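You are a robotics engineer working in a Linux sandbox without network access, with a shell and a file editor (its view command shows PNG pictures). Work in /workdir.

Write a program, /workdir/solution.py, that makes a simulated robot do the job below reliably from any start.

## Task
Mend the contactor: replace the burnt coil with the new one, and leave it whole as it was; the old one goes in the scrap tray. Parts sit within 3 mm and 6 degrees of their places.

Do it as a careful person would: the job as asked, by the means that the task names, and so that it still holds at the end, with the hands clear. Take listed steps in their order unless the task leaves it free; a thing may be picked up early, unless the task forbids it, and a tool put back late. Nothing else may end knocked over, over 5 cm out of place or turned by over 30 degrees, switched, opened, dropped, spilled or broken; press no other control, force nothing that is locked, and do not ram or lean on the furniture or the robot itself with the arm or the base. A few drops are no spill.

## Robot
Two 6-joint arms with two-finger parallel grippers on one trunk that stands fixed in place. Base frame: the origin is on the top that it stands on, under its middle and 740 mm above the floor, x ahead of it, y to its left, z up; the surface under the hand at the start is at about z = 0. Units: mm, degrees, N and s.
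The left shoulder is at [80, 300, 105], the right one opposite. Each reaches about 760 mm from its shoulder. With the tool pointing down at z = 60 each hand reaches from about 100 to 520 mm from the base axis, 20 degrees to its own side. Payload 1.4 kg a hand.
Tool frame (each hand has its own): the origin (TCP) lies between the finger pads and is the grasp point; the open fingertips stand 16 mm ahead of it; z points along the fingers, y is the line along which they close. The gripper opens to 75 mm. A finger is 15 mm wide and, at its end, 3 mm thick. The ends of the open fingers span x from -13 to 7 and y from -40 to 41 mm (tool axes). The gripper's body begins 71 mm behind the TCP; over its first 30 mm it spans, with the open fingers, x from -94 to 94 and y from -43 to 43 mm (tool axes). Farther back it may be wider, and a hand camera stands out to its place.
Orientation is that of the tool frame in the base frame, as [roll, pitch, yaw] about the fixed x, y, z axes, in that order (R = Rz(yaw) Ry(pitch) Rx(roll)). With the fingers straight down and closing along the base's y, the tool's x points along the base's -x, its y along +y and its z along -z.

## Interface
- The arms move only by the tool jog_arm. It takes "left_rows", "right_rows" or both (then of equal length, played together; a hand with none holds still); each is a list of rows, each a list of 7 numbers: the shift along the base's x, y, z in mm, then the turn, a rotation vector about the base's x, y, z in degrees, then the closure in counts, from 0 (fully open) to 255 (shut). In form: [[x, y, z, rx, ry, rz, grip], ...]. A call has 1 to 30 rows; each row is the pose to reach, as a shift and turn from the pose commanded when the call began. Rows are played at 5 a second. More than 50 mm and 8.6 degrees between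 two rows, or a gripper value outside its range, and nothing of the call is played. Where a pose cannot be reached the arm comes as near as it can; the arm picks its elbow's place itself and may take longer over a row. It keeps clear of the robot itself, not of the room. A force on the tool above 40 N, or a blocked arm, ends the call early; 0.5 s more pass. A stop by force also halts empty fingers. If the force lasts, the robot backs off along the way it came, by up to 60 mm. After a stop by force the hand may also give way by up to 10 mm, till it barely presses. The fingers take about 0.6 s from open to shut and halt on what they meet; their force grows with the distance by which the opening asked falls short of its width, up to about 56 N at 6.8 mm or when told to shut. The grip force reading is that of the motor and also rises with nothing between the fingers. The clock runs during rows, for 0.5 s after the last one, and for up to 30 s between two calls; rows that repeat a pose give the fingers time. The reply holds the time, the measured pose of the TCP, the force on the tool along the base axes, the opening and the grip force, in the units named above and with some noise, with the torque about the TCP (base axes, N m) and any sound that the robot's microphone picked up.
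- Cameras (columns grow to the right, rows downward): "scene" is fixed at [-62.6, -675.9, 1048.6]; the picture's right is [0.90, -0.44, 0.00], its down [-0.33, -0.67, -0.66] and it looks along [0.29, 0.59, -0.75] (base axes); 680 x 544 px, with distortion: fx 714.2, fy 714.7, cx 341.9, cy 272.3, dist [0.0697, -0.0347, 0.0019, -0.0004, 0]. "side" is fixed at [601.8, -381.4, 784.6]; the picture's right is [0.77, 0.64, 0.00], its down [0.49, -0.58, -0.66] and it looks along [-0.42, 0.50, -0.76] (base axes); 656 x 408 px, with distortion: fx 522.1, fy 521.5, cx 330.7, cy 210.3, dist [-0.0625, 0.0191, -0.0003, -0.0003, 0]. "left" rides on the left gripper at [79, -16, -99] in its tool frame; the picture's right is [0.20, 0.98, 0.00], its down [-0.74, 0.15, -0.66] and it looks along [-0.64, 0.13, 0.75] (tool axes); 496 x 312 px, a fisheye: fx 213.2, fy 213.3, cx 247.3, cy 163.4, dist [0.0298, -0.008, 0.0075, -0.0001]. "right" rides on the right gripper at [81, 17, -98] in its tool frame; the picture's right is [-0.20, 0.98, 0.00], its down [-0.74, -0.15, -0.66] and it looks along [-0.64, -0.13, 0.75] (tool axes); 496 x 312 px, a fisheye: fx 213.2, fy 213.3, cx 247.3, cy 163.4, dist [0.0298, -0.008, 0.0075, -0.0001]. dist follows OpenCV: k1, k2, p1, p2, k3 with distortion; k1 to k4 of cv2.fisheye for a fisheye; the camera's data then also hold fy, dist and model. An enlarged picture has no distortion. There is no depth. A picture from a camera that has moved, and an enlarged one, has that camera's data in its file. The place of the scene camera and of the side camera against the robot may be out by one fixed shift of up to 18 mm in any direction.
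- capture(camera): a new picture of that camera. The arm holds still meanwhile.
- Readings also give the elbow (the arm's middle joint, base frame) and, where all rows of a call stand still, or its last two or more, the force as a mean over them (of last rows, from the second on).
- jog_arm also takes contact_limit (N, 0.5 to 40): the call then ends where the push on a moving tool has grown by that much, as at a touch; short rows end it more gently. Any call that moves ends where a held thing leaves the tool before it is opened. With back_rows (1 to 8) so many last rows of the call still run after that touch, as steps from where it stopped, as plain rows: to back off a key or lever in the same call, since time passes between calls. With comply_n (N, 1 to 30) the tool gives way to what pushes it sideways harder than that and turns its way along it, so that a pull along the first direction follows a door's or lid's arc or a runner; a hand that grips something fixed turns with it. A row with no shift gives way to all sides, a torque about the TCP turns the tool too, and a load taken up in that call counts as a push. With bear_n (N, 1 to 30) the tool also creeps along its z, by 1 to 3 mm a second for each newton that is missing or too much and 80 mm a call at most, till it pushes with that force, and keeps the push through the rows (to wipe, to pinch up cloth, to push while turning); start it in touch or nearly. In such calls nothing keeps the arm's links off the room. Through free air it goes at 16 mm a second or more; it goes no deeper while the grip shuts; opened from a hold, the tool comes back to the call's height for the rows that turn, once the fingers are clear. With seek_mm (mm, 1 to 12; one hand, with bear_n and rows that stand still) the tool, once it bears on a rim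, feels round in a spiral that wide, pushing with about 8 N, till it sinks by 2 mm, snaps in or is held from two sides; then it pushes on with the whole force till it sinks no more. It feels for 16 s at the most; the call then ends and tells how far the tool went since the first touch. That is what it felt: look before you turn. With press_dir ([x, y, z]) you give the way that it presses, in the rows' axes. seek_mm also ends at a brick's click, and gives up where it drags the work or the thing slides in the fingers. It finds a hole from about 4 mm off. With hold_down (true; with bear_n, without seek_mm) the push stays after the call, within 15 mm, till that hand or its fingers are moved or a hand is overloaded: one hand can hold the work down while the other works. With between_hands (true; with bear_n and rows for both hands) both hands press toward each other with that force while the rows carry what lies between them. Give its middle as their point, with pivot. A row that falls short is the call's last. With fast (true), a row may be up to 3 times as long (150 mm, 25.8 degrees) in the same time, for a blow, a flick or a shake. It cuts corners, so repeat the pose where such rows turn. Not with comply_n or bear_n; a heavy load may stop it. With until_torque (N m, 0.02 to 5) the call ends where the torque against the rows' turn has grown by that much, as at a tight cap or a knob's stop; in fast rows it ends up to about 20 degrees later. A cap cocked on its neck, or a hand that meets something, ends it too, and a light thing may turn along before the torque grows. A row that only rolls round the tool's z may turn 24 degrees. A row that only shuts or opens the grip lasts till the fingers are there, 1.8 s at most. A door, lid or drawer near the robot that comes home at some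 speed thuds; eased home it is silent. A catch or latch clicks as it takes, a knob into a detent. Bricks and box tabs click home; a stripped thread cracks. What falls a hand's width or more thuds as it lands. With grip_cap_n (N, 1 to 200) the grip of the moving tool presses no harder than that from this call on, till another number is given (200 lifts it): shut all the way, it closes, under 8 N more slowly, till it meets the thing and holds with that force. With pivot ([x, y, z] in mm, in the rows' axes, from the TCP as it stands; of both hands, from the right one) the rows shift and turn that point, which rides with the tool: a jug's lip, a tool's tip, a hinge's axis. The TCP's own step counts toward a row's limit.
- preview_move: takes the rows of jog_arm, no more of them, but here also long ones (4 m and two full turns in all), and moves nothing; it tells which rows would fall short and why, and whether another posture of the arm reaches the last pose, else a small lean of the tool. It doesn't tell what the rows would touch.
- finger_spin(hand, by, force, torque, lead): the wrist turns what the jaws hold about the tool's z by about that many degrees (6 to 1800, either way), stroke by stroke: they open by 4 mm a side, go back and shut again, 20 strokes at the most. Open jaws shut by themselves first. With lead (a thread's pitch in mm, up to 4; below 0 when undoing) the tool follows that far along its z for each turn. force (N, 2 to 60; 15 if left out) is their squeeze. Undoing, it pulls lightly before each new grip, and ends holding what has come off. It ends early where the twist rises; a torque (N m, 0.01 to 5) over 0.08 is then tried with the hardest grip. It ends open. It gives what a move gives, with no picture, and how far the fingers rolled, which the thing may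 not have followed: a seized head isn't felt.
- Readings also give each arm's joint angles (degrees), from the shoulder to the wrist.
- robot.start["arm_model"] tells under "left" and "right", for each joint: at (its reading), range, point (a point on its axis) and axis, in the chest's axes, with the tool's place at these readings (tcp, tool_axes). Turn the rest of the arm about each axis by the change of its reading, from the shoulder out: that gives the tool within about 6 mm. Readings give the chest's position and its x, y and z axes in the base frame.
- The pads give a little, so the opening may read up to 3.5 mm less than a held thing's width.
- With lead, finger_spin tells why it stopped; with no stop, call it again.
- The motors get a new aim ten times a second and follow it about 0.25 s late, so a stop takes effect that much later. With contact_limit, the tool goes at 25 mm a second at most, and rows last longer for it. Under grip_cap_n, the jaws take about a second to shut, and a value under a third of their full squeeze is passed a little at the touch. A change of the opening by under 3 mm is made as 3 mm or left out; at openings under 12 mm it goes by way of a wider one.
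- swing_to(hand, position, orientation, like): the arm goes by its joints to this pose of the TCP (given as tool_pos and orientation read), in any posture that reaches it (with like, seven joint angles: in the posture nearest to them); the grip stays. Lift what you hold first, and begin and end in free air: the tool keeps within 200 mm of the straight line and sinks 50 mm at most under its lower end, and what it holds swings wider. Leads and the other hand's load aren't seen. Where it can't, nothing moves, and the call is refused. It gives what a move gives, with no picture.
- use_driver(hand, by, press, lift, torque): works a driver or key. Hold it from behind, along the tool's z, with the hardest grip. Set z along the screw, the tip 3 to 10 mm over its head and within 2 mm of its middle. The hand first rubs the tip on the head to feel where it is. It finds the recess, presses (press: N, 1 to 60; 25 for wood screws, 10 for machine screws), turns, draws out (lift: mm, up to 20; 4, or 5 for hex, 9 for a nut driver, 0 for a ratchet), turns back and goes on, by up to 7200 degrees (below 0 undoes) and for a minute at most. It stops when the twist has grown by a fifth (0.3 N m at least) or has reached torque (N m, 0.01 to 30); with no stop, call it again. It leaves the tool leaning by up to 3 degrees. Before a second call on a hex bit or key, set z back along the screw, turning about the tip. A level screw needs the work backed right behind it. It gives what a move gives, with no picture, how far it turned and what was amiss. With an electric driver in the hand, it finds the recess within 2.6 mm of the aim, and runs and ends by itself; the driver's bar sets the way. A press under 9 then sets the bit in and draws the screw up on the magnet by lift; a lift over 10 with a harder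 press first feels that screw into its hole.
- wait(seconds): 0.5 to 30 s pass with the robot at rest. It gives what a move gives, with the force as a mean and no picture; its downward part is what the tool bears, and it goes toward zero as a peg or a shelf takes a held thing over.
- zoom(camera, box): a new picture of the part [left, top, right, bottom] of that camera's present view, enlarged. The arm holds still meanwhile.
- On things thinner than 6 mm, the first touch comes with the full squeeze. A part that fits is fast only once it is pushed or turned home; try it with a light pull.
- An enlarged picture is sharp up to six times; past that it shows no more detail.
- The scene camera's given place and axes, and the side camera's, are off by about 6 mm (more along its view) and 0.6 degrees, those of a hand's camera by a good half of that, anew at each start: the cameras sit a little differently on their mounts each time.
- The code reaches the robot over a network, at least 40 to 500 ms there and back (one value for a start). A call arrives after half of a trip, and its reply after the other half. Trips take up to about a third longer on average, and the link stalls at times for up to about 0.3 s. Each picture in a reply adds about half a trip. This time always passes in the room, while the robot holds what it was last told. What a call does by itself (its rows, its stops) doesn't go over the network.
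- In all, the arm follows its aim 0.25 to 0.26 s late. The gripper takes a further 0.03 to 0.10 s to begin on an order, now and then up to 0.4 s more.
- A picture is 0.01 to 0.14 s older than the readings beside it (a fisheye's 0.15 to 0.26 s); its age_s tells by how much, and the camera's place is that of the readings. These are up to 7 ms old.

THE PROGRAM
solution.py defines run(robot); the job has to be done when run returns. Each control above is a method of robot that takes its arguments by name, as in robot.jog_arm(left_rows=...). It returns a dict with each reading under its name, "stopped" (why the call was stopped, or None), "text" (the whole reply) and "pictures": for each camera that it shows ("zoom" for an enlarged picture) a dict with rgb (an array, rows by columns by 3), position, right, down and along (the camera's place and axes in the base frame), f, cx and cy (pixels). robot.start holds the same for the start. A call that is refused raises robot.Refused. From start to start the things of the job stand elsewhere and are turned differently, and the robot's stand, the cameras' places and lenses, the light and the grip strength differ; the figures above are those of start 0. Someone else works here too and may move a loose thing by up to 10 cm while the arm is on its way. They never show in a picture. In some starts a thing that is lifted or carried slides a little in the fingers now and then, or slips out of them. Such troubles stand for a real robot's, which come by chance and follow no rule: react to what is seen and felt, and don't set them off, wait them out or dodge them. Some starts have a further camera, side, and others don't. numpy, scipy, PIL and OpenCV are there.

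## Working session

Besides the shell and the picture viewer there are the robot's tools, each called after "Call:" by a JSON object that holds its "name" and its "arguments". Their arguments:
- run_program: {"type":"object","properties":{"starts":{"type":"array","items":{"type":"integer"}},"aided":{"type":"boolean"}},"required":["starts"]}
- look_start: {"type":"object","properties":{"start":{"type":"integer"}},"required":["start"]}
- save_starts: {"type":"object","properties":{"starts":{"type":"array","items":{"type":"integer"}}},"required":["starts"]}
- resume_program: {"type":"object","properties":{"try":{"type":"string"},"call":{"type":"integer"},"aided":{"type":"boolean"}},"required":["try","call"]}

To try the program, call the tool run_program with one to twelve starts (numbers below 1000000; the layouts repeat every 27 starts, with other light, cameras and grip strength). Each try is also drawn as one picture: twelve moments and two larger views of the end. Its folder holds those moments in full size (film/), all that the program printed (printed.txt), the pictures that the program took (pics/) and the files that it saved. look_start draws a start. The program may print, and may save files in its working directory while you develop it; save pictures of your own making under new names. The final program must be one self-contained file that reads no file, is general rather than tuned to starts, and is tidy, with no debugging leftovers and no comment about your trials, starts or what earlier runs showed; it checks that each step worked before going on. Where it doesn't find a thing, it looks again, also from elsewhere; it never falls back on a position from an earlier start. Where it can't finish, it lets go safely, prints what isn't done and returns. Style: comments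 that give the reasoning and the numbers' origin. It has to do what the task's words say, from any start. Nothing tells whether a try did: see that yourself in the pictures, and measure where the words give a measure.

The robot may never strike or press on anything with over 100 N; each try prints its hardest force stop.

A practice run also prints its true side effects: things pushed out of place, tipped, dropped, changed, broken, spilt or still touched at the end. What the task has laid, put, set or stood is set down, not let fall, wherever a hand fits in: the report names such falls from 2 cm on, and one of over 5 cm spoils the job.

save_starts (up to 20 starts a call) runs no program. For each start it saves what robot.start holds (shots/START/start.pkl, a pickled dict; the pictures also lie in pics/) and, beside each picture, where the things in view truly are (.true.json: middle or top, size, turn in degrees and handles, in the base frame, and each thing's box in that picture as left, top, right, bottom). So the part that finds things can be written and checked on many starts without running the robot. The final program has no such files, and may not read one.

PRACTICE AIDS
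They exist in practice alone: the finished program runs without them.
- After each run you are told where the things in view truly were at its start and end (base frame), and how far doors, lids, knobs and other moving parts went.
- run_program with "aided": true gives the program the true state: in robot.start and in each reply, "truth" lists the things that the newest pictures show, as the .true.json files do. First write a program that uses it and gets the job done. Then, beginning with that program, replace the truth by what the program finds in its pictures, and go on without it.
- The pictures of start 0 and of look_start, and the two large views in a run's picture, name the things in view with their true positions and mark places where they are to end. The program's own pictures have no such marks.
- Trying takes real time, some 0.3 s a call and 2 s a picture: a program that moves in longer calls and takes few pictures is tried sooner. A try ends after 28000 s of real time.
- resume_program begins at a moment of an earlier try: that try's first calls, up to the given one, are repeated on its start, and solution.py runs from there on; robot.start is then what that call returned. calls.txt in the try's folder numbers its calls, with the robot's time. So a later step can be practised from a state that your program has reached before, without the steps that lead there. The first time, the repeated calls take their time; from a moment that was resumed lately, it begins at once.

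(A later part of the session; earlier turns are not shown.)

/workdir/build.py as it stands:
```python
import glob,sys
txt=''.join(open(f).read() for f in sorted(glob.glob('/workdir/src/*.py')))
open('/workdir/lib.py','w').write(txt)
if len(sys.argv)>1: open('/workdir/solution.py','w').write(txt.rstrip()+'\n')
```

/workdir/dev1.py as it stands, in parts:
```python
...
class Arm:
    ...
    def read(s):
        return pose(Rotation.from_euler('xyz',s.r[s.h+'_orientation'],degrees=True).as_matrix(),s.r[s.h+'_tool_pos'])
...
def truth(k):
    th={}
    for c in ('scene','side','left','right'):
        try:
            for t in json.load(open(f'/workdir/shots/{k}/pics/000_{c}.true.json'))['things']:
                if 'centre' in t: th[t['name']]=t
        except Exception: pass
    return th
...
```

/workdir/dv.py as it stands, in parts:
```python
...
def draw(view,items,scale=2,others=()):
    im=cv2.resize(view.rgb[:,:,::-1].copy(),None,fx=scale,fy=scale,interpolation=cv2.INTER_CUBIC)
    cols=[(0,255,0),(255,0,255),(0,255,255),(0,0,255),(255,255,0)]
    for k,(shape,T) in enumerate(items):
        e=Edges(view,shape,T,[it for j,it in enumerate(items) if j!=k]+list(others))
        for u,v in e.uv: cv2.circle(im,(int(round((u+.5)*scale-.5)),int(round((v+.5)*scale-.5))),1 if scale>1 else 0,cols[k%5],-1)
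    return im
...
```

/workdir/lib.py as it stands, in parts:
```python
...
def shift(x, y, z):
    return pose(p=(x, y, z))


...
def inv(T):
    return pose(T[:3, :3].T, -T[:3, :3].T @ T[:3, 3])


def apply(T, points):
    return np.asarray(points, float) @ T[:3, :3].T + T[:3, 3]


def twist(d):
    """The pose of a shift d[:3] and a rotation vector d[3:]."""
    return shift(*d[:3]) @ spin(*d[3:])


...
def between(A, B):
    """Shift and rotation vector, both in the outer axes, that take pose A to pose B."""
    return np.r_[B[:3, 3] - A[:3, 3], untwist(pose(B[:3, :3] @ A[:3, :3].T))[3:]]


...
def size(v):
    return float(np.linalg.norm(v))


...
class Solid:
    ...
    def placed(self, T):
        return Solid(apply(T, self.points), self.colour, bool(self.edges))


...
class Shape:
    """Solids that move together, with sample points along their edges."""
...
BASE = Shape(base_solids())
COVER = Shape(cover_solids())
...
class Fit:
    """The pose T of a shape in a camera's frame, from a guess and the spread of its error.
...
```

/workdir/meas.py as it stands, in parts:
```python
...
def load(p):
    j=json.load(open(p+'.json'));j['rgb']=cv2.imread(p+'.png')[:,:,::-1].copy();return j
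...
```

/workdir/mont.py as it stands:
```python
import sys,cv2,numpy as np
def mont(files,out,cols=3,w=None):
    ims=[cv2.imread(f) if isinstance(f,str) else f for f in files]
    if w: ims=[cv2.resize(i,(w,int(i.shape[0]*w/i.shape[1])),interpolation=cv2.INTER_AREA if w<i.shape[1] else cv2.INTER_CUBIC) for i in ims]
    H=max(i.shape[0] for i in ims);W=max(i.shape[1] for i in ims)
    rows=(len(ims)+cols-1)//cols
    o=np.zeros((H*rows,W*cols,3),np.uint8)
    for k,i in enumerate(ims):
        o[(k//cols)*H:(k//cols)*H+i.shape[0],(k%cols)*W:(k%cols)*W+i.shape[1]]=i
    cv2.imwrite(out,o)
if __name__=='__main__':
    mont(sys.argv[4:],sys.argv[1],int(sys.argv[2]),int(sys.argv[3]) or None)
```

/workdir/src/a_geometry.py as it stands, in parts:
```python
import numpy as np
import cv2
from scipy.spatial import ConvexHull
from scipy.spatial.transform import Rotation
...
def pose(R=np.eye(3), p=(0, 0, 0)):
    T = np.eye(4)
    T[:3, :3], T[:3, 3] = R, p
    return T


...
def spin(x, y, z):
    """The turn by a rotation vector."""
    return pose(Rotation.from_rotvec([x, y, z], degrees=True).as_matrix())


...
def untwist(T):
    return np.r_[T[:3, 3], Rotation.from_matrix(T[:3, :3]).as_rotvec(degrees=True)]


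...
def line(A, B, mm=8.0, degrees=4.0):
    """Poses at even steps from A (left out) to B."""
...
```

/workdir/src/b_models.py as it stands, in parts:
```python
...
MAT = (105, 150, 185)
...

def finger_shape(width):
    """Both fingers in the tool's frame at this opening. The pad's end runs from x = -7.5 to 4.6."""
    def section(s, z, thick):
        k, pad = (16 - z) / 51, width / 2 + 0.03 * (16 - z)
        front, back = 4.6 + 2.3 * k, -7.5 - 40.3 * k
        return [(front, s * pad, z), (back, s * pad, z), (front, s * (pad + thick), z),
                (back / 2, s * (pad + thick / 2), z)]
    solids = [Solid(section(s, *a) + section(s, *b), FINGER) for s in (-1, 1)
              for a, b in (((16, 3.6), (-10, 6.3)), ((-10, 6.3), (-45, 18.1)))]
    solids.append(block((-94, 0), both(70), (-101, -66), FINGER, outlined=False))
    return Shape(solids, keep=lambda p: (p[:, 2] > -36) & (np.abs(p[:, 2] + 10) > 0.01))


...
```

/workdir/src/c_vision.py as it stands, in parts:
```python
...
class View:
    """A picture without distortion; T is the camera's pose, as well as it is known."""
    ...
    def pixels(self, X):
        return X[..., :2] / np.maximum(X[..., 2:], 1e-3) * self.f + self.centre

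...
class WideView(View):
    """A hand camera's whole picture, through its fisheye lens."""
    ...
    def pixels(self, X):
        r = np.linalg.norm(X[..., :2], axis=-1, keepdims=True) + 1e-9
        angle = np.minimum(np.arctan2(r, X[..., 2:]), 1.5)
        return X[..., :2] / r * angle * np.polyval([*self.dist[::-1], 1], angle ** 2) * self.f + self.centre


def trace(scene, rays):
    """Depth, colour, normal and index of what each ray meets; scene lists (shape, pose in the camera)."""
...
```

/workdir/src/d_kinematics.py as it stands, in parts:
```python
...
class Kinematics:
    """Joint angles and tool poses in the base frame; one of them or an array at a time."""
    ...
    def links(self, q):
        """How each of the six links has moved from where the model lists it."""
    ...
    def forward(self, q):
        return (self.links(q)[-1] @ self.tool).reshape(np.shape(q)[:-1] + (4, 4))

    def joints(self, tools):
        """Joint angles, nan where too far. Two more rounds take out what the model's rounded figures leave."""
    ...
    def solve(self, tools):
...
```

```bash
cd /workdir && cat > t12.py <<'EOF'
from dv import *
from dev1 import truth
import pickle,sys
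WHOLE=Shape(BASE.solids+[s.placed(shift(0,0,24)) for s in COVER.solids])
res={}
for d in sys.argv[1:]:
    k,out=pickle.load(open(d+'/log.pkl','rb'));S=pickle.load(open(f'shots/{k}/start.pkl','rb'))
    C=shift(*truth(k)['contactor cover']['centre'][:2],0);ims=[]
    for h in('left','right'):
        _,_,R,p=[o for o in out if o[0]==h and o[1]=='fingers'][0];v=View(p);given=inv(R)@v.T
        f=Fit(v,finger_shape(75),inv(given),[3,3,3,.4,.4,.4],about=given,wide=1);mount=inv(f.T)
        print(h,'mount',between(given,mount),f.quality,f.count);ims.append(draw(v,[(finger_shape(75),f.T)],1))
        K=Kinematics(S,h);rows=[]
        for n,(_,_,R,p) in enumerate([o for o in out if o[0]==h and o[1]=='plate']):
            v=View(p);R=v.T@inv(given);G=inv(R@mount)@C
            about=inv(C)@R@shift(-44,0,-150)
            f=Fit(v,WHOLE,G,[5,5,5,3,3,3],[(finger_shape(75),inv(mount))],about=about,wide=3)
            f=Fit(v,WHOLE,f.T,[2,2,2,1,1,1],[(finger_shape(75),inv(mount))],wide=1)
            T=C@inv(f.T)@inv(mount);q=K.joints(R)
            print(n,q.round(0),K.joints(T)-q,between(R,T).round(1),round(f.quality,2),f.count)
            rows.append((q,T,f.quality,f.information,f.T))
            if n in(0,6): ims.append(draw(v,[(WHOLE,f.T)],1))
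        res[k,h]=(K,mount,C,rows)
    mont(ims,'v/a.png',3)
pickle.dump(res,open('v/cal.pkl','wb'))
EOF
python3 t12.py runs/010_start6 runs/010_start3 runs/010_start0 | tail -46
```

```text
left mount [ 3.17  3.36 -3.66  0.8  -0.24 -0.05] 0.5388888888888889 247
0 [ 51.   2.  89.  78. 101.  44.] [ 1.91 -0.89  0.79 -1.03  0.16  1.64] [-6.9 -7.4  0.9 -1.2 -0.8 -0.3] 0.96 1277
1 [ 53.   1.  89.  78. 103.  44.] [ 2.15 -0.74  0.62 -0.86  0.31  1.95] [-7.7 -8.2  1.  -1.2 -0.8 -0.2] 0.96 1279
2 [ 35. -32. 111.  73.  86.  -8.] [ 3.24 -2.45  0.86 -1.01  1.42  2.09] [-6.5 -4.7  3.5 -1.3 -2.1 -0.7] 0.92 1674
3 [ 35. -32. 113.  72.  85.  -9.] [ 2.96 -2.5   0.87 -0.97  1.35  2.02] [-6.2 -4.2  3.6 -1.3 -2.1 -0.5] 0.93 1674
4 [ 24. -24. 112.  79.  86. -16.] [ 1.82 -2.73  1.31 -1.25  0.16  1.25] [-4.2 -4.3  1.4 -1.2 -2.3 -0.6] 0.92 1412
5 [ 24. -23. 112.  79.  86. -16.] [ 1.7  -2.83  1.39 -1.25  0.14  1.12] [-4.3 -4.   1.4 -1.2 -2.3 -0.6] 0.92 1394
6 [ 15. -15. 106.  74.  86. -13.] [ 0.79 -2.56  1.62 -1.5  -0.3   0.1 ] [-2.9 -3.3  1.9 -1.  -2.3 -0.8] 0.9 1695
7 [ 17. -14. 105.  73.  87. -12.] [ 0.53 -2.45  1.53 -1.47 -0.27  0.18] [-2.5 -2.4  2.1 -1.  -2.2 -0.4] 0.9 1696
8 [ 51. -23. 115.  65. 107.  34.] [ 3.11 -1.16  0.55 -0.38  1.22  2.43] [-7.4 -6.9  2.1 -1.2 -1.2 -0.5] 0.91 1892
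9 [ 52. -24. 115.  65. 108.  36.] [ 3.31 -1.04  0.47 -0.36  1.22  2.75] [-7.8 -7.7  2.1 -1.4 -1.1 -0.4] 0.9 1889
10 [ 56. -24. 112.  68. 108.  35.] [ 3.36 -0.93  0.55 -0.35  1.52  3.17] [-7.9 -6.8  1.4 -1.4 -1.1  0. ] 0.89 1882
11 [ 54. -26. 114.  66. 107.  36.] [ 3.93 -1.07  0.58 -0.38  1.61  2.81] [-9.1 -7.8  1.7 -1.3 -1.2 -0.8] 0.89 1910
12 [ 58.  -9. 101.  75. 105.  47.] [ 2.76 -0.73  0.79 -1.02  0.79  2.48] [-8.2 -8.1 -0.2 -1.3 -1.  -0.2] 0.9 1248
13 [ 58.  -9. 101.  75. 105.  47.] [ 2.84 -0.68  0.66 -0.86  0.73  2.57] [-8.8 -8.3  0.2 -1.3 -0.9 -0.3] 0.9 1249
14 [ 13. -29. 117.  77.  79. -35.] [ 1.05 -2.77  1.12 -1.16  0.01  0.54] [-2.3 -2.8  2.2 -0.8 -2.6 -0.5] 0.94 1392
15 [ 10. -30. 118.  77.  77. -38.] [ 0.92 -2.74  1.05 -1.1  -0.04  0.43] [-2.  -2.6  2.3 -0.7 -2.6 -0.5] 0.95 1390
16 [ 56. -13. 102.  71.  96.  17.] [ 2.75 -1.19  0.83 -1.14  0.98  2.05] [-8.2 -6.8  1.6 -1.3 -1.1 -0.5] 0.94 1891
17 [ 55. -14. 102.  72.  96.  17.] [ 3.02 -1.15  0.74 -1.11  1.16  2.22] [-8.5 -7.3  1.8 -1.3 -1.2 -0.5] 0.94 1891
18 [ 30. -14. 108.  71.  90.   0.] [ 1.76 -2.29  1.38 -1.32  0.27  1.12] [-4.8 -5.2  2.2 -1.2 -1.9 -0.6] 0.9 1638
19 [ 31. -15. 109.  71.  90.   1.] [ 1.56 -2.07  1.21 -1.33  0.33  1.11] [-3.6 -4.7  2.1 -1.1 -1.9 -0.4] 0.9 1648
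20 [40.  3. 91. 77. 97. 39.] [ 1.47 -1.4   1.23 -1.4  -0.09  1.17] [-5.1 -6.6  1.3 -1.3 -1.1 -0.3] 0.99 1263
21 [40.  3. 92. 76. 96. 40.] [ 1.58 -1.36  1.19 -1.37  0.06  1.18] [-5.1 -6.7  1.1 -1.2 -1.2 -0.4] 0.99 1248
right mount [-2.13 -2.08 -5.13 -0.34 -0.14  0.19] 0.5842696629213483 245
0 [ 74.  30.  55.  82. 108.  54.] [ 0.18  2.07 -1.24  2.34  2.32 -2.98] [ 4.9 -7.7 -8.6 -4.8 -1.6  2.5] 0.89 1229
1 [ 74.  32.  51.  85. 108.  56.] [ 0.2   2.22 -1.56  2.5   2.35 -2.87] [ 4.8 -7.4 -8.3 -4.7 -1.6  2.4] 0.89 1237
2 [51.  0. 91. 77. 91.  6.] [ 0.52  1.02 -0.09  1.06  2.34 -2.76] [ 3.1 -6.4 -3.9 -3.4 -0.9  2.8] 0.91 1176
3 [53.  0. 91. 77. 91.  8.] [ 0.33  0.79  0.21  0.96  2.36 -2.85] [ 3.6 -7.7 -4.2 -3.4 -1.   2.7] 0.92 1238
4 [ 74.  20.  71.  72. 110.  47.] [ 0.22  1.83 -0.79  2.1   2.35 -2.96] [ 4.9 -7.8 -8.1 -4.9 -1.7  2.2] 0.79 1785
5 [ 73.  20.  71.  72. 110.  47.] [ 0.58  1.84 -0.83  2.11  2.42 -2.79] [ 2.6 -6.8 -8.  -4.8 -1.8  2.4] 0.8 1798
6 [ 59.  12.  76.  80. 103.  44.] [ 0.69  1.72 -0.97  1.99  2.37 -2.66] [ 1.5 -6.1 -5.2 -4.4 -0.7  2.8] 0.95 1758
7 [ 59.  12.  74.  81. 103.  44.] [ 0.54  1.69 -0.89  1.89  1.95 -2.68] [ 1.3 -5.7 -5.3 -4.1 -0.4  2.7] 0.96 1754
8 [49.  1. 93. 69. 94. 10.] [ 0.64  1.27 -0.31  1.28  2.26 -2.82] [ 2.  -6.  -4.9 -3.8 -0.7  2.7] 0.91 1478
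9 [49.  2. 91. 70. 93.  9.] [ 0.58  0.87 -0.08  1.12  2.22 -2.82] [ 1.7 -6.5 -4.  -3.5 -0.8  2.7] 0.92 1441
10 [ 71.  19.  69.  75. 109.  49.] [ 0.19  1.82 -0.93  2.1   2.22 -3.2 ] [ 4.5 -7.6 -7.3 -4.9 -1.4  2.5] 0.8 1755
11 [ 70.  19.  69.  75. 109.  49.] [ 0.57  1.8  -0.85  2.06  2.29 -2.89] [ 2.1 -6.6 -7.4 -4.8 -1.4  2.6] 0.8 1761
12 [ 68.  26.  57.  79. 104.  39.] [ 0.74  2.07 -1.54  2.52  2.8  -2.48] [ 2.3 -6.1 -7.3 -4.7 -1.7  2.3] 0.88 1787
13 [ 68.  28.  53.  82. 103.  39.] [ 0.55  1.99 -1.61  2.53  2.37 -2.87] [ 2.4 -6.5 -6.8 -4.5 -1.4  2.6] 0.9 1780
14 [ 69.   9.  83.  75. 115.  61.] [ 0.18  1.48 -0.11  1.51  2.14 -2.77] [ 3.5 -8.  -6.7 -4.7 -1.   2.2] 0.86 1872
15 [ 68.   9.  83.  75. 114.  60.] [ 0.68  1.5  -0.27  1.61  2.37 -2.72] [ 1.5 -6.7 -6.1 -4.8 -1.1  2.6] 0.84 1863
16 [ 68.  19.  68.  81. 109.  56.] [ 0.22  1.82 -0.95  2.08  2.19 -2.85] [ 3.8 -7.3 -6.7 -4.6 -1.1  2.4] 0.82 1712
17 [ 68.  20.  66.  83. 108.  57.] [ 0.21  1.99 -1.27  2.28  2.19 -2.8 ] [ 4.  -7.  -6.5 -4.6 -1.   2.4] 0.82 1719
18 [ 62.  19.  66.  81. 103.  40.] [ 0.55  1.87 -1.09  2.15  2.17 -2.8 ] [ 1.8 -6.2 -6.4 -4.5 -0.7  2.8] 0.95 1812
19 [ 62.  18.  67.  80. 102.  40.] [ 0.58  1.8  -1.08  2.15  2.29 -2.82] [ 1.9 -6.4 -6.2 -4.5 -0.8  2.7] 0.95 1810
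20 [52. -8. 98. 64. 95.  9.] [ 0.76  0.95  0.18  1.11  2.38 -2.86] [ 1.6 -6.5 -6.2 -4.1 -1.1  2.3] 0.91 1593
21 [53. -8. 98. 64. 95.  9.] [ 0.33  0.87  0.23  1.1   2.22 -3.  ] [ 2.9 -7.8 -6.1 -4.  -1.1  2.1] 0.91 1599
```

View /workdir/v/a.png

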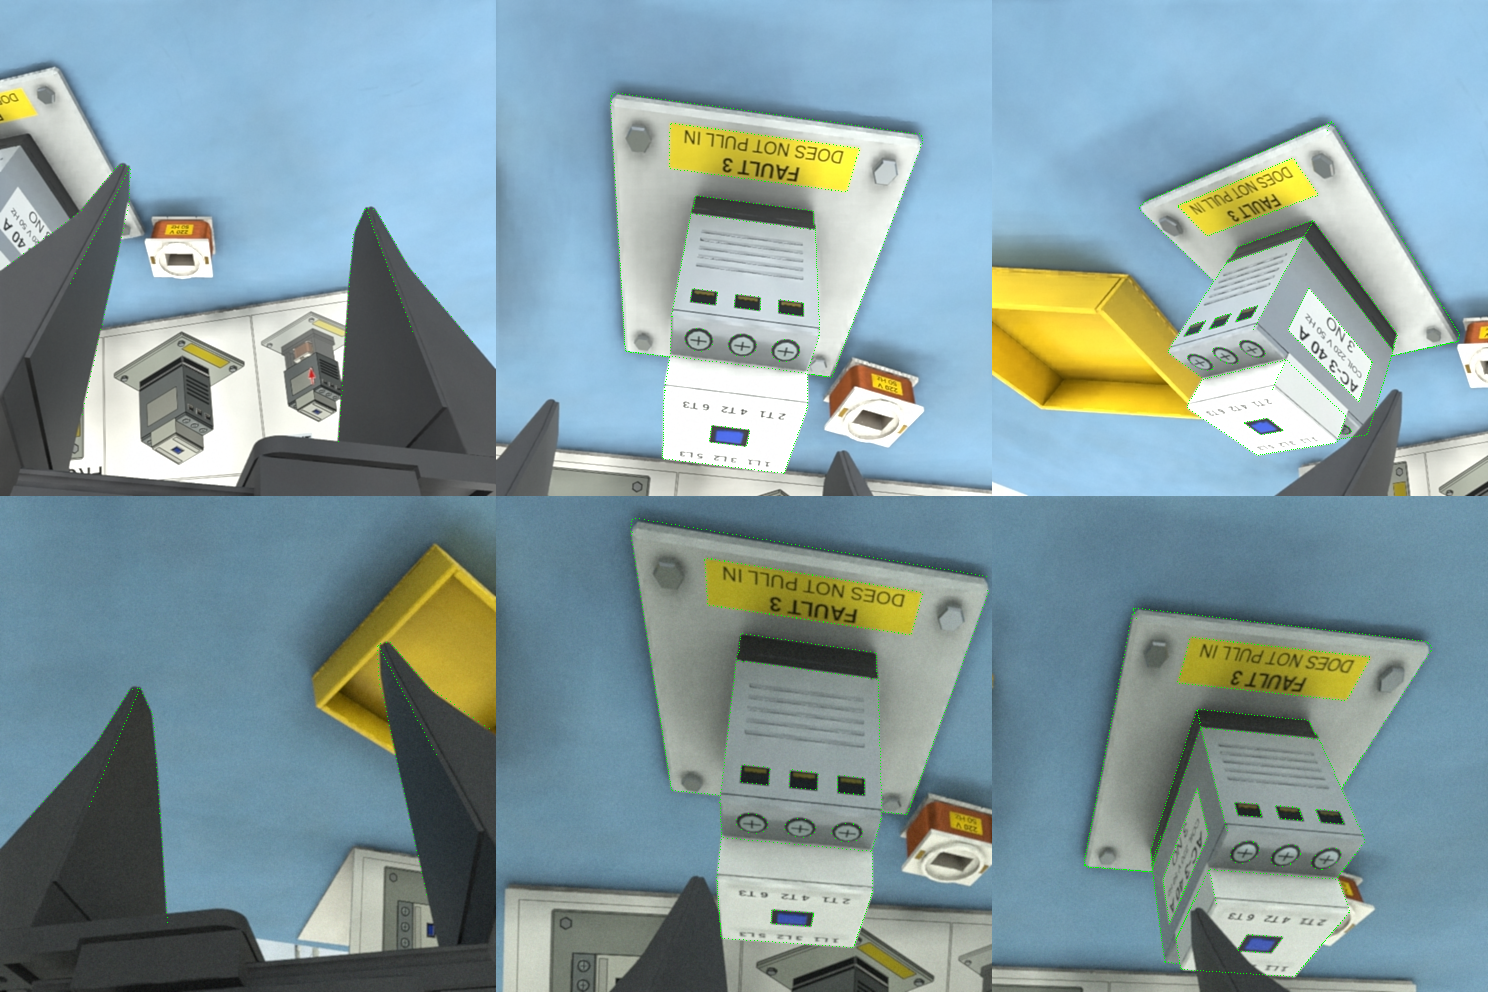

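```bash
cd /workdir && cat > t13.py <<'EOF'
from dv import *
import pickle
res=pickle.load(open('v/cal.pkl','rb'))
for (k,h),(K,mount,C,rows) in res.items():
    rows=[r for r in rows]
    Q=np.array([r[0] for r in rows]);sg=np.sign(np.diff(Q,axis=0,prepend=Q[:1]))*(np.abs(np.diff(Q,axis=0,prepend=Q[:1]))>.3)
    A=[];y=[]
    for n,(q,T,qual,info,M) in enumerate(rows):
        R=K.forward(q)
        Jq=np.array([between(R,K.forward(q+.01*e))/.01 for e in np.eye(6)]).T
        Jb=np.array([between(R,twist(.01*e)@R)/.01 for e in np.eye(6)]).T
        Jt=np.array([between(R,R@twist(.01*e))/.01 for e in np.eye(6)]).T
        L=K.links(q);P=[apply(L[max(j-1,0)][0],K.points[j]) for j in range(6)]
        rad=lambda p:size(p[:2]-K.points[0][:2])
        com=apply(R,[-44,0,-110])
        tau=np.array([0,(rad(com)-rad(P[1]))/300,(rad(com)-rad(P[2]))/300,(rad(com)-rad(P[3]))/100,(q[4]-90)/30,0])
        A.append(dict(q=Jq*2,b=Jb*[5,5,5,1,1,1],t=Jt*[3,3,3,2,2,2],g=Jq*tau,s=Jq*sg[n]*.2,l=Jq*(q-Q.mean(0))*.02))
        y.append(between(R,T))
    y=np.array(y);W=np.tile([1/.4,1/.4,1/.4,1/.15,1/.15,1/.15],len(y));good=np.repeat([r[2]>.7 for r in rows],6)
    print(k,h,'bad',(~good).sum()//6,'sd',y.std(0))
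    for m in('q','qb','qt','bt','qbt','qts','qbts','qtsg','qbtsgl'):
        X=np.vstack([np.hstack([a[c] for c in m]) for a in A])
        w=W*good
        x=np.linalg.solve((X*w[:,None]).T@(X*w[:,None])+np.eye(X.shape[1]),(X*w[:,None]).T@(y.ravel()*w))
        r=((y.ravel()-X@x)*good).reshape(-1,6)
        print('  ',m.ljust(7),r.std(0),x.round(1) if m in('qts',) else '')
EOF
python3 t13.py
```

```text
6 left bad 0 sd [1.35 1.5  0.93 0.47 0.5  0.42]
   q       [1.17 1.73 1.63 0.23 0.22 0.17] 
   qb      [0.47 0.72 0.33 0.1  0.12 0.17] 
   qt      [0.77 0.97 1.24 0.15 0.12 0.16] 
   bt      [0.91 1.14 1.53 0.13 0.6  0.2 ] 
   qbt     [0.42 0.55 0.28 0.09 0.11 0.16] 
   qts     [0.76 0.83 1.17 0.18 0.13 0.11] [ 0.  -0.3  0.3 -0.8 -0.8  1.3  1.7 -0.5 -1.  -0.3 -0.2 -1.  -0.4  0.3 -0.3 -0.3  0.2  0.2]
   qbts    [0.25 0.34 0.27 0.09 0.1  0.09] 
   qtsg    [0.67 0.84 0.75 0.2  0.11 0.12] 
   qbtsgl  [0.25 0.34 0.26 0.06 0.08 0.08] 
6 right bad 0 sd [0.75 0.63 0.87 0.26 0.27 0.14]
   q       [0.8  0.6  0.72 0.22 0.16 0.16] 
   qb      [0.63 0.58 0.22 0.13 0.14 0.13] 
   qt      [0.6  0.52 0.62 0.24 0.1  0.16] 
   bt      [0.5  0.63 0.65 0.27 0.21 0.14] 
   qbt     [0.49 0.53 0.26 0.11 0.1  0.13] 
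   qts     [0.48 0.31 0.49 0.22 0.12 0.13] [ 0.   0.3  0.4  0.1  0.4 -0.4 -0.2 -0.1 -1.2  0.1 -0.  -0.3 -0.7 -0.2  0.2  0.1 -0.5  0. ]
   qbts    [0.29 0.34 0.24 0.1  0.1  0.09] 
   qtsg    [0.47 0.31 0.52 0.19 0.1  0.13] 
   qbtsgl  [0.27 0.24 0.17 0.08 0.07 0.09] 
3 left bad 0 sd [1.29 1.18 1.06 0.5  0.24 0.16]
   q       [0.66 1.01 0.94 0.19 0.09 0.14] 
   qb      [0.53 0.72 0.46 0.12 0.13 0.13] 
   qt      [0.7  0.92 0.74 0.18 0.1  0.14] 
   bt      [0.84 1.25 1.5  0.53 0.32 0.18] 
   qbt     [0.41 0.55 0.46 0.11 0.09 0.13] 
   qts     [0.56 0.82 0.71 0.18 0.1  0.11] [-0.5  0.2  0.9 -0.1 -0.4 -0.5 -0.5  0.4 -2.3 -0.1  0.   0.4 -0.8 -0.2 -0.2  0.2 -0.3 -0.2]
   qbts    [0.32 0.43 0.4  0.11 0.09 0.09] 
   qtsg    [0.55 0.5  0.65 0.19 0.13 0.1 ] 
   qbtsgl  [0.27 0.35 0.33 0.08 0.09 0.08] 
3 right bad 4 sd [2.15 7.97 2.   2.11 0.66 0.78]
   q       [1.   1.3  1.   0.31 0.14 0.17] 
   qb      [0.56 0.65 0.29 0.17 0.17 0.13] 
   qt      [0.85 1.16 0.79 0.28 0.11 0.19] 
   bt      [1.03 1.55 1.66 0.57 0.53 0.25] 
   qbt     [0.46 0.48 0.3  0.16 0.09 0.14] 
   qts     [0.7  0.95 0.52 0.31 0.09 0.21] [-0.7  0.5  0.3  1.1  0.2 -0.1 -0.4 -0.4 -0.8 -0.1  0.4  0.1 -0.7 -0.2  0.5 -0.4 -0.3 -0.3]
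   qbts    [0.33 0.4  0.28 0.15 0.08 0.13] 
   qtsg    [0.65 0.86 0.6  0.3  0.08 0.21] 
   qbtsgl  [0.3  0.31 0.22 0.05 0.06 0.12] 
0 left bad 0 sd [2.26 1.94 0.85 0.19 0.62 0.19]
   q       [1.29 2.25 1.72 0.42 0.55 0.2 ] 
   qb      [0.46 0.57 0.51 0.1  0.21 0.18] 
   qt      [0.73 1.35 1.11 0.23 0.12 0.17] 
   bt      [1.03 1.85 1.66 0.21 0.71 0.19] 
   qbt     [0.4  0.4  0.33 0.11 0.11 0.17] 
   qts     [0.61 1.35 0.94 0.21 0.12 0.07] [ 0.2 -0.2  0.2 -0.8 -0.5  0.2  2.  -0.7 -1.1 -0.5 -0.3  0.2 -1.   0.4 -0.3 -0.2 -0.3 -0.6]
   qbts    [0.28 0.4  0.32 0.09 0.1  0.08] 
   qtsg    [0.66 1.28 0.53 0.23 0.08 0.1 ] 
   qbtsgl  [0.26 0.38 0.28 0.07 0.09 0.08] 
0 right bad 0 sd [1.18 0.67 1.33 0.47 0.38 0.2 ]
   q       [1.03 0.77 0.73 0.34 0.24 0.16] 
   qb      [0.91 0.68 0.35 0.18 0.2  0.14] 
   qt      [0.97 0.72 0.59 0.18 0.13 0.14] 
   bt      [1.06 0.73 0.95 0.19 0.59 0.15] 
   qbt     [0.88 0.57 0.33 0.11 0.12 0.13] 
   qts     [0.61 0.44 0.55 0.19 0.13 0.13] [-0.1  0.7 -0.   0.6  0.5 -0.9 -0.1 -0.2 -0.8  0.4 -0.3 -0.8 -1.  -0.   0.  -0.  -0.3 -0.5]
   qbts    [0.49 0.31 0.23 0.1  0.12 0.11] 
   qtsg    [0.59 0.45 0.57 0.16 0.12 0.14] 
   qbtsgl  [0.45 0.29 0.21 0.07 0.1  0.1 ] 
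```

```bash
cd /workdir && cat > t14.py <<'EOF'
from dv import *
import pickle,sys
S=pickle.load(open('shots/0/start.pkl','rb'))
for d in ['runs/009_start0','runs/009_start3']:
  for h,L in pickle.load(open(d+'/log.pkl','rb')).items():
    K=Kinematics(S,h);A=[];y=[]
    for l in L:
        q=K.joints(l['read']);e=K.joints(l['cmd'])-q;R=K.forward(q)
        J=np.array([between(R,K.forward(q+.01*u))/.01 for u in np.eye(6)]).T  # mm/deg, deg/deg
        J[:3]*=57.3/1000
        M=-np.linalg.inv(J.T)[:3]
        A.append(np.hstack([M*np.radians(e),np.eye(3)]));y.append(l['F'])
    A=np.vstack(A);y=np.concatenate(y);x=np.linalg.lstsq(A,y,rcond=None)[0]
    print(d,h,x,(y-A@x).std(),y.std())
EOF
python3 t14.py; grep -h "stop" runs/00[3-6]_start0/printed.txt | grep -v "stop None" | cut -c1-330 | head; grep -n "F \[" runs/004_start0/printed.txt | head -24 | cut -c1-170
```

```text
runs/009_start0 left [ 0.76  8.78 27.55 -4.45 21.32  1.75 -0.14 -0.04 -0.11] 0.8829434738935592 1.127094640016435
runs/009_start0 right [-0.53 13.22 31.06 -5.9   4.84 11.43 -0.13  0.01 -0.06] 0.7671833025913146 0.985402849096599
runs/009_start3 left [  5.52  28.45  22.01   2.85 -17.95  18.59   0.08  -0.    -0.17] 0.8754611030461905 1.150150723979154
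runs/009_start3 right [ 15.69  14.12  37.32 -14.49   0.56   2.03   0.11  -0.05   0.04] 0.7288287891544425 1.047116481432002
{'stopped': None, 'text': 'taken', 'taken': '', 'truth': [{'name': 'new coil', 'centre': [371.0, 173.0, 16.0], 'size': [46.0, 38.0, 31.0], 'yaw': 78.0, 'tilt': 0, 'foot_top_z': [0.0, 31.0]}, {'name': 'contactor cover', 'centre': [300.0, 80.0, 69.0], 'size': [56.0, 84.0, 89.0], 'yaw': -90.0, 'tilt': 0, 'foot_top_z': [24.0, 113.0]
['stopped', 'text', 'time', 'left_tool_pos', 'left_orientation', 'left_contact_force', 'left_ft_torque', 'left_grip_width', 'left_grip_force', 'left_joint angles', 'left_elbow', 'right_tool_pos', 'right_orientation', 'right_contact_force', 'right_ft_torque', 'right_grip_width', 'right_grip_force', 'right_joint angles', 'right_el
rel t 40.6 p [269.5, 329.8, 69.7] o [-179.7, 18.1, 179.9] F [-1.9, 0.0, 0.5] w 55.7 56.4 stop stopped in row 8 (left hand): the force on the tool changed by as much as was asked; the commanded pose now lies on the row's line, as far along as the tool got []
rel t 74.6 p [362.0, 300.1, 36.0] o [-179.7, 15.1, 179.7] F [-1.3, -0.5, -1.4] w 39.5 55.8 stop stopped in row 8 (left hand): the force on the tool changed by as much as was asked; the commanded pose now lies on the row's line, as far along as the tool got []
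grip t 87.9 p [316.5, 85.7, 68.5] o [179.7, 17.3, -179.3] F [1.5, -1.7, 1.4] w 15.7 0.2 stop stopped in row 1 (left hand): the held thing left the tool; the commanded pose is now the measured one []
rel t 98.5 p [219.5, 211.2, 15.6] o [-179.8, 14.8, -180.0] F [-1.3, 0.0, 0.3] w 0.0 43.3 stop stopped in row 9 (left hand): the force on the tool changed by as much as was asked; the commanded pose now lies on the row's line, as far along as the tool got []
rel t 125.5 p [201.8, 399.0, 21.8] o [-179.9, 14.8, 179.5] F [-1.3, -0.8, -1.5] w 45.4 55.8 stop stopped in row 9 (left hand): the force on the tool changed by as much as was asked; the commanded pose now lies on the row's line, as far along as the tool got []
2: t 17.8 p [298.9, 80.7, 89.3] o [179.6, 19.6, 179.7] F [-1.4, 0.5, -1.5] w 75.0 0.0 stop None []
3:rel t 18.8 p [305.6, 83.1, 92.5] o [178.1, 18.7, 179.9] F [-1.7, 1.7, -0.4] w 75.0 0.1 stop None []
4:grip t 20.4 p [305.8, 86.5, 92.2] o [177.3, 18.4, 179.5] F [-3.5, 1.5, -0.1] w 55.7 56.2 stop None []
5:rel t 21.8 p [305.8, 86.6, 92.4] o [177.3, 18.3, 179.5] F [-3.6, 3.9, -5.3] w 55.7 55.8 stop None []
6:rel t 23.0 p [305.6, 86.4, 92.7] o [177.2, 17.9, 179.5] F [-3.0, 4.3, -6.4] w 55.7 56.4 stop None []
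7:rel t 24.2 p [305.1, 85.9, 93.0] o [177.0, 17.3, 179.5] F [-2.8, 4.9, -10.0] w 55.7 55.8 stop None []
8:rel t 25.4 p [305.2, 85.3, 102.4] o [176.9, 16.6, 179.4] F [-0.2, 0.8, -3.7] w 55.7 55.7 stop None []
9:rel t 27.1 p [305.0, 85.7, 129.1] o [176.8, 16.5, 179.4] F [-0.1, 0.6, -3.0] w 55.7 56.0 stop None []
10:rel t 28.5 p [306.4, 84.7, 159.4] o [177.5, 17.3, 179.6] F [0.9, -0.2, -0.8] w 55.7 56.2 stop None []
11:rel t 29.9 p [305.5, 86.0, 187.0] o [177.6, 17.4, 179.6] F [-0.9, 1.5, -3.4] w 55.7 55.7 stop None []
12:rel t 31.3 p [305.8, 85.3, 213.9] o [177.6, 17.6, 179.5] F [-1.6, 2.0, -4.3] w 55.7 56.0 stop None []
33:rel t 33.5 p [269.2, 204.0, 214.0] o [176.6, 17.8, 179.6] F [0.4, -1.0, 0.2] w 55.7 55.7 stop None []
```

```bash
cd /workdir && cat > src/e_hand.py <<'EOF'
# ----------------------------------------------------------------------------------------------
# A hand. Its readings are off by up to a centimetre and some degrees, so every sight of a known
# thing feeds a Kalman filter that holds the errors of the arm's foot, its joints and its tool.
# ----------------------------------------------------------------------------------------------

ERROR_SPREAD = np.r_[10, 10, 4, 1, 1, 2, [2] * 6, 3, 3, 3, 2, 2, 2]  # foot, joints, tool: 2 to 6 degrees in all
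PLAY = 0.12  # degrees of backlash in a joint, which no reading shows
FRICTION = np.array([0.35, 0.5, 0.4, 0.65, 0.55, 0.55])  # degrees by which each joint trails its command
FULL_OPENING = 75.0


class Trouble(Exception):
    """A step did not go as planned; the caller looks afresh and tries again."""


def aimed(position, pitch=0.0, yaw=0.0):
    """The tool pointing down, then pitched forward and turned about the vertical."""
    return shift(*position) @ spin(0, 0, yaw) @ spin(0, 180 - pitch, 0)


class Hand:
    def __init__(self, robot, name, side):
        self.robot, self.name, self.side = robot, name, side
        self.arm = Kinematics(robot.start, name)
        self.note(robot.start)
        self.command, self.grip = self.read, 0
        self.lens = WideView(robot.start["pictures"][name])
        self.listed_mount = self.mount = inv(self.read) @ self.lens.T
        self.error, self.doubt, self.q_seen = np.zeros(18), np.diag(ERROR_SPREAD ** 2.0), self.q
        self.lead, self.sag = FRICTION.copy(), np.zeros(6)
        self.mat = np.array(MAT, float)  # the mat's colour to this camera
        self.load, self.hold = None, None  # the part that it holds, and that part's pose in the tool's frame

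    def note(self, reply):
        turn = Rotation.from_euler("xyz", reply[self.name + "_orientation"], degrees=True)
        self.read = pose(turn.as_matrix(), reply[self.name + "_tool_pos"])
        self.q = self.arm.joints(self.read)
        self.width = reply[self.name + "_grip_width"]
        self.force = np.array(reply[self.name + "_contact_force"])

    # -- where it truly is

    def tool_at(self, q, error=None):
        error = self.error if error is None else error
        return twist(error[:6]) @ self.arm.forward(q + error[6:12]) @ twist(error[12:])

    def joints_for(self, tools):
        return self.arm.joints(inv(twist(self.error[:6])) @ tools @ inv(twist(self.error[12:]))) - self.error[6:12]

    def slack(self, q):
        """Degrees to the nearest joint limit; negative where out of reach."""
        room = np.minimum(q - self.arm.limits[:, 0], self.arm.limits[:, 1] - q)
        return np.nan_to_num(room.min(-1), nan=-90)

    @property
    def tool(self):
        return self.tool_at(self.q)

    @property
    def camera(self):
        return self.tool @ self.mount

    # -- seeing

    def zoom(self, points, border=6):
        """An enlarged view of these points of the room."""
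        uv = self.lens.pixels(apply(inv(self.camera), points))
        limit = np.array(self.lens.rgb.shape[1::-1])
        low = np.clip(uv.min(0) - border, 0, limit - 30)
        high = np.clip(uv.max(0) + border, low + 30, limit)
        reply = self.robot.zoom(camera=self.name, box=[int(v) for v in (*low, *high)])
        return self.placed(View(reply["pictures"]["zoom"]))

    def capture(self):
        view = self.placed(WideView(self.robot.capture(camera=self.name)["pictures"][self.name]))
        colours = view.smooth[:view.rgb.shape[0] // 2].reshape(-1, 3)  # the near half, where the mat prevails
        bluish = colours[(colours[:, 2] > 1.2 * colours[:, 0]) & (colours[:, 2] > 50)]
        if len(bluish) > 0.15 * len(colours):
            self.mat = np.median(bluish, axis=0)
        return view

    def placed(self, view):
        """Takes the reading that comes with a picture, and gives the picture its true place."""
        self.read = view.T @ inv(self.listed_mount)
        self.q = self.arm.joints(self.read)
        # What the filter leaves out (backlash, flex) grows with the way that a joint has gone.
        way = np.abs(self.q - self.q_seen)
        self.doubt[6:12, 6:12] += np.diag(PLAY ** 2 + (0.012 * way) ** 2)
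        view.T, self.q_seen = self.camera, self.q
        return view

    def find_mount(self):
        """The camera sits about 3 mm and 0.4 degrees off its listed place; the open fingers show where."""
        fingers = finger_shape(self.width)
        view = self.zoom(apply(self.tool, fingers.points))
        fit = Fit(view, fingers, inv(self.listed_mount), [3, 3, 3, 0.4, 0.4, 0.4], about=self.listed_mount)
        if fit.quality > 0.35:
            self.mount = inv(fit.T)
        return fit.quality > 0.35

    def in_front(self):
        """Fingers and load, as they stand before the camera."""
        scene = [(finger_shape(round(self.width)), inv(self.mount))]
        return scene + ([(self.load.shape, inv(self.mount) @ self.hold)] if self.load else [])

    def measure(self, view, shape, T, freedom, others):
        """Fits a shape that should stand at T, give or take its freedom (six spreads, in the room's axes)."""
        about = inv(T) @ shift(*apply(T, shape.middle))
        guess = inv(self.camera) @ T
        J = np.array([untwist(inv(guess @ about) @ inv(self.tool_at(self.q, self.error + step) @ self.mount) @ T @ about)
                      for step in 0.01 * np.eye(18)]).T / 0.01
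        spread = J @ self.doubt @ J.T + np.diag(np.square(freedom))
        scene = self.in_front() + [(other, inv(self.camera) @ place) for other, place in others]
        far = np.sqrt(np.trace(spread[:3, :3])) > 4
        fit = Fit(view, shape, guess, np.linalg.cholesky(spread), scene, about, wide=1 + far)
        gain = self.doubt @ J.T @ np.linalg.inv(spread)
        fit.error = self.error + gain @ untwist(inv(guess @ about) @ fit.T @ about)
        fit.doubt = self.doubt - gain @ (spread - np.linalg.inv(np.linalg.inv(spread) + fit.information)) @ gain.T
        fit.place = self.tool_at(self.q, fit.error) @ self.mount @ fit.T
        return fit

    def believe(self, view, fit):
        self.error, self.doubt = fit.error, (fit.doubt + fit.doubt.T) / 2
        view.T = self.camera

    # -- moving

    def play(self, poses, **options):
        """Sends these poses (as the readings count them) as rows. Returns why it was stopped, if it was."""
        steps = np.vstack([line(a, b, 45, 8) for a, b in zip([self.command, *poses], poses)])
        for first in range(0, len(steps), 30):
            batch = steps[first:first + 30]
            rows = [[*map(float, between(self.command, T)), self.grip] for T in batch]
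            self.reply = self.robot.jog_arm(**{self.name + "_rows": rows}, **options)
            self.note(self.reply)
            self.command = self.read if self.reply["stopped"] else batch[-1]
            if self.reply["stopped"]:
                return self.reply["stopped"]
        return None

    def follow(self, path, pace):
        """Goes through these joint angles at `pace` mm a row.

        Each joint's command runs ahead by its friction, and comes back at the end: the joint then rests
        in the middle of its dead band, where it does not creep.
        """
        corners = np.vstack([self.q, path])
        tools = self.arm.forward(corners)
        way = np.r_[0, np.cumsum([max(size(d[:3]), 4 * size(d[3:]), 1e-6) for d in map(between, tools, tools[1:])])]
        count = int(np.ceil(1.3 * way[-1] / pace))
        k = np.arange(count + 1) / count
        eased = way[-1] * (k - 0.12 * np.sin(2 * np.pi * k))
        rows = np.array([np.interp(eased, way, joint) for joint in corners.T]).T
        sense = np.sign(np.diff(rows, axis=0)) * (np.ptp(corners, axis=0) > 0.07)
        led = rows[1:] + self.lead * sense
        stop = self.play(self.arm.forward(np.vstack([led, led[-1], led[-1], rows[-1]]) + self.sag))
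        if stop:
            raise Trouble(stop)
        return sense[-1]

    def straight(self, goal, pace=8.0):
        """Goes along a straight line to a true pose; returns by how much it fell short."""
        path = self.joints_for(line(self.tool, goal))
        if self.slack(path).min() < -1:
            raise Trouble("out of reach")
        self.sense, self.aim = self.follow(path, pace), path[-1]
        return between(self.tool, goal)

    def learn(self):
        """After a move in free air: what is left over corrects the friction and the sag that are allowed for."""
        miss = np.clip(self.aim - self.q, -0.5, 0.5)
        self.sag += 0.2 * miss * np.abs(self.sense)
        self.lead = np.clip(self.lead + 0.2 * miss * self.sense, 0.3 * FRICTION, 3 * FRICTION)

    def relax(self):
        """Takes the command back to where the tool is, so that it no longer pushes."""
        self.play([self.arm.forward(self.q + self.sag)])

    def open(self, width=FULL_OPENING):
        self.grip = int(round(255 * (1 - min(width / FULL_OPENING, 1))))
        self.load = None
        self.play([self.command] * 2)

    def shut(self, force):
        self.grip = 255
        self.play([self.command] * 6, grip_cap_n=force)


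EOF
python3 - <<'EOF'
s=open('/workdir/src/b_models.py').read()
s=s.replace("def finger_shape(width):","@lru_cache(maxsize=None)\ndef finger_shape(width):")
open('/workdir/src/b_models.py','w').write(s)
s=open('/workdir/src/a_geometry.py').read()
s=s.replace("import numpy as np\nimport cv2\n","from functools import lru_cache\n\nimport cv2\nimport numpy as np\n")
open('/workdir/src/a_geometry.py','w').write(s)
EOF
python3 build.py; python3 - <<'EOF'
import sys; sys.path.insert(0,'/workdir')
from dv import *
import pickle
ims=[]
for d in (0,3,6):
    k,out=pickle.load(open(f'/workdir/runs/010_start{d}/log.pkl','rb'))
    ims+=[o[3]['rgb'][:,:,::-1] for o in out if o[1]=='wide']
mont(ims,'/workdir/v/a.png',2)
EOF
```

```text
(no output)
```

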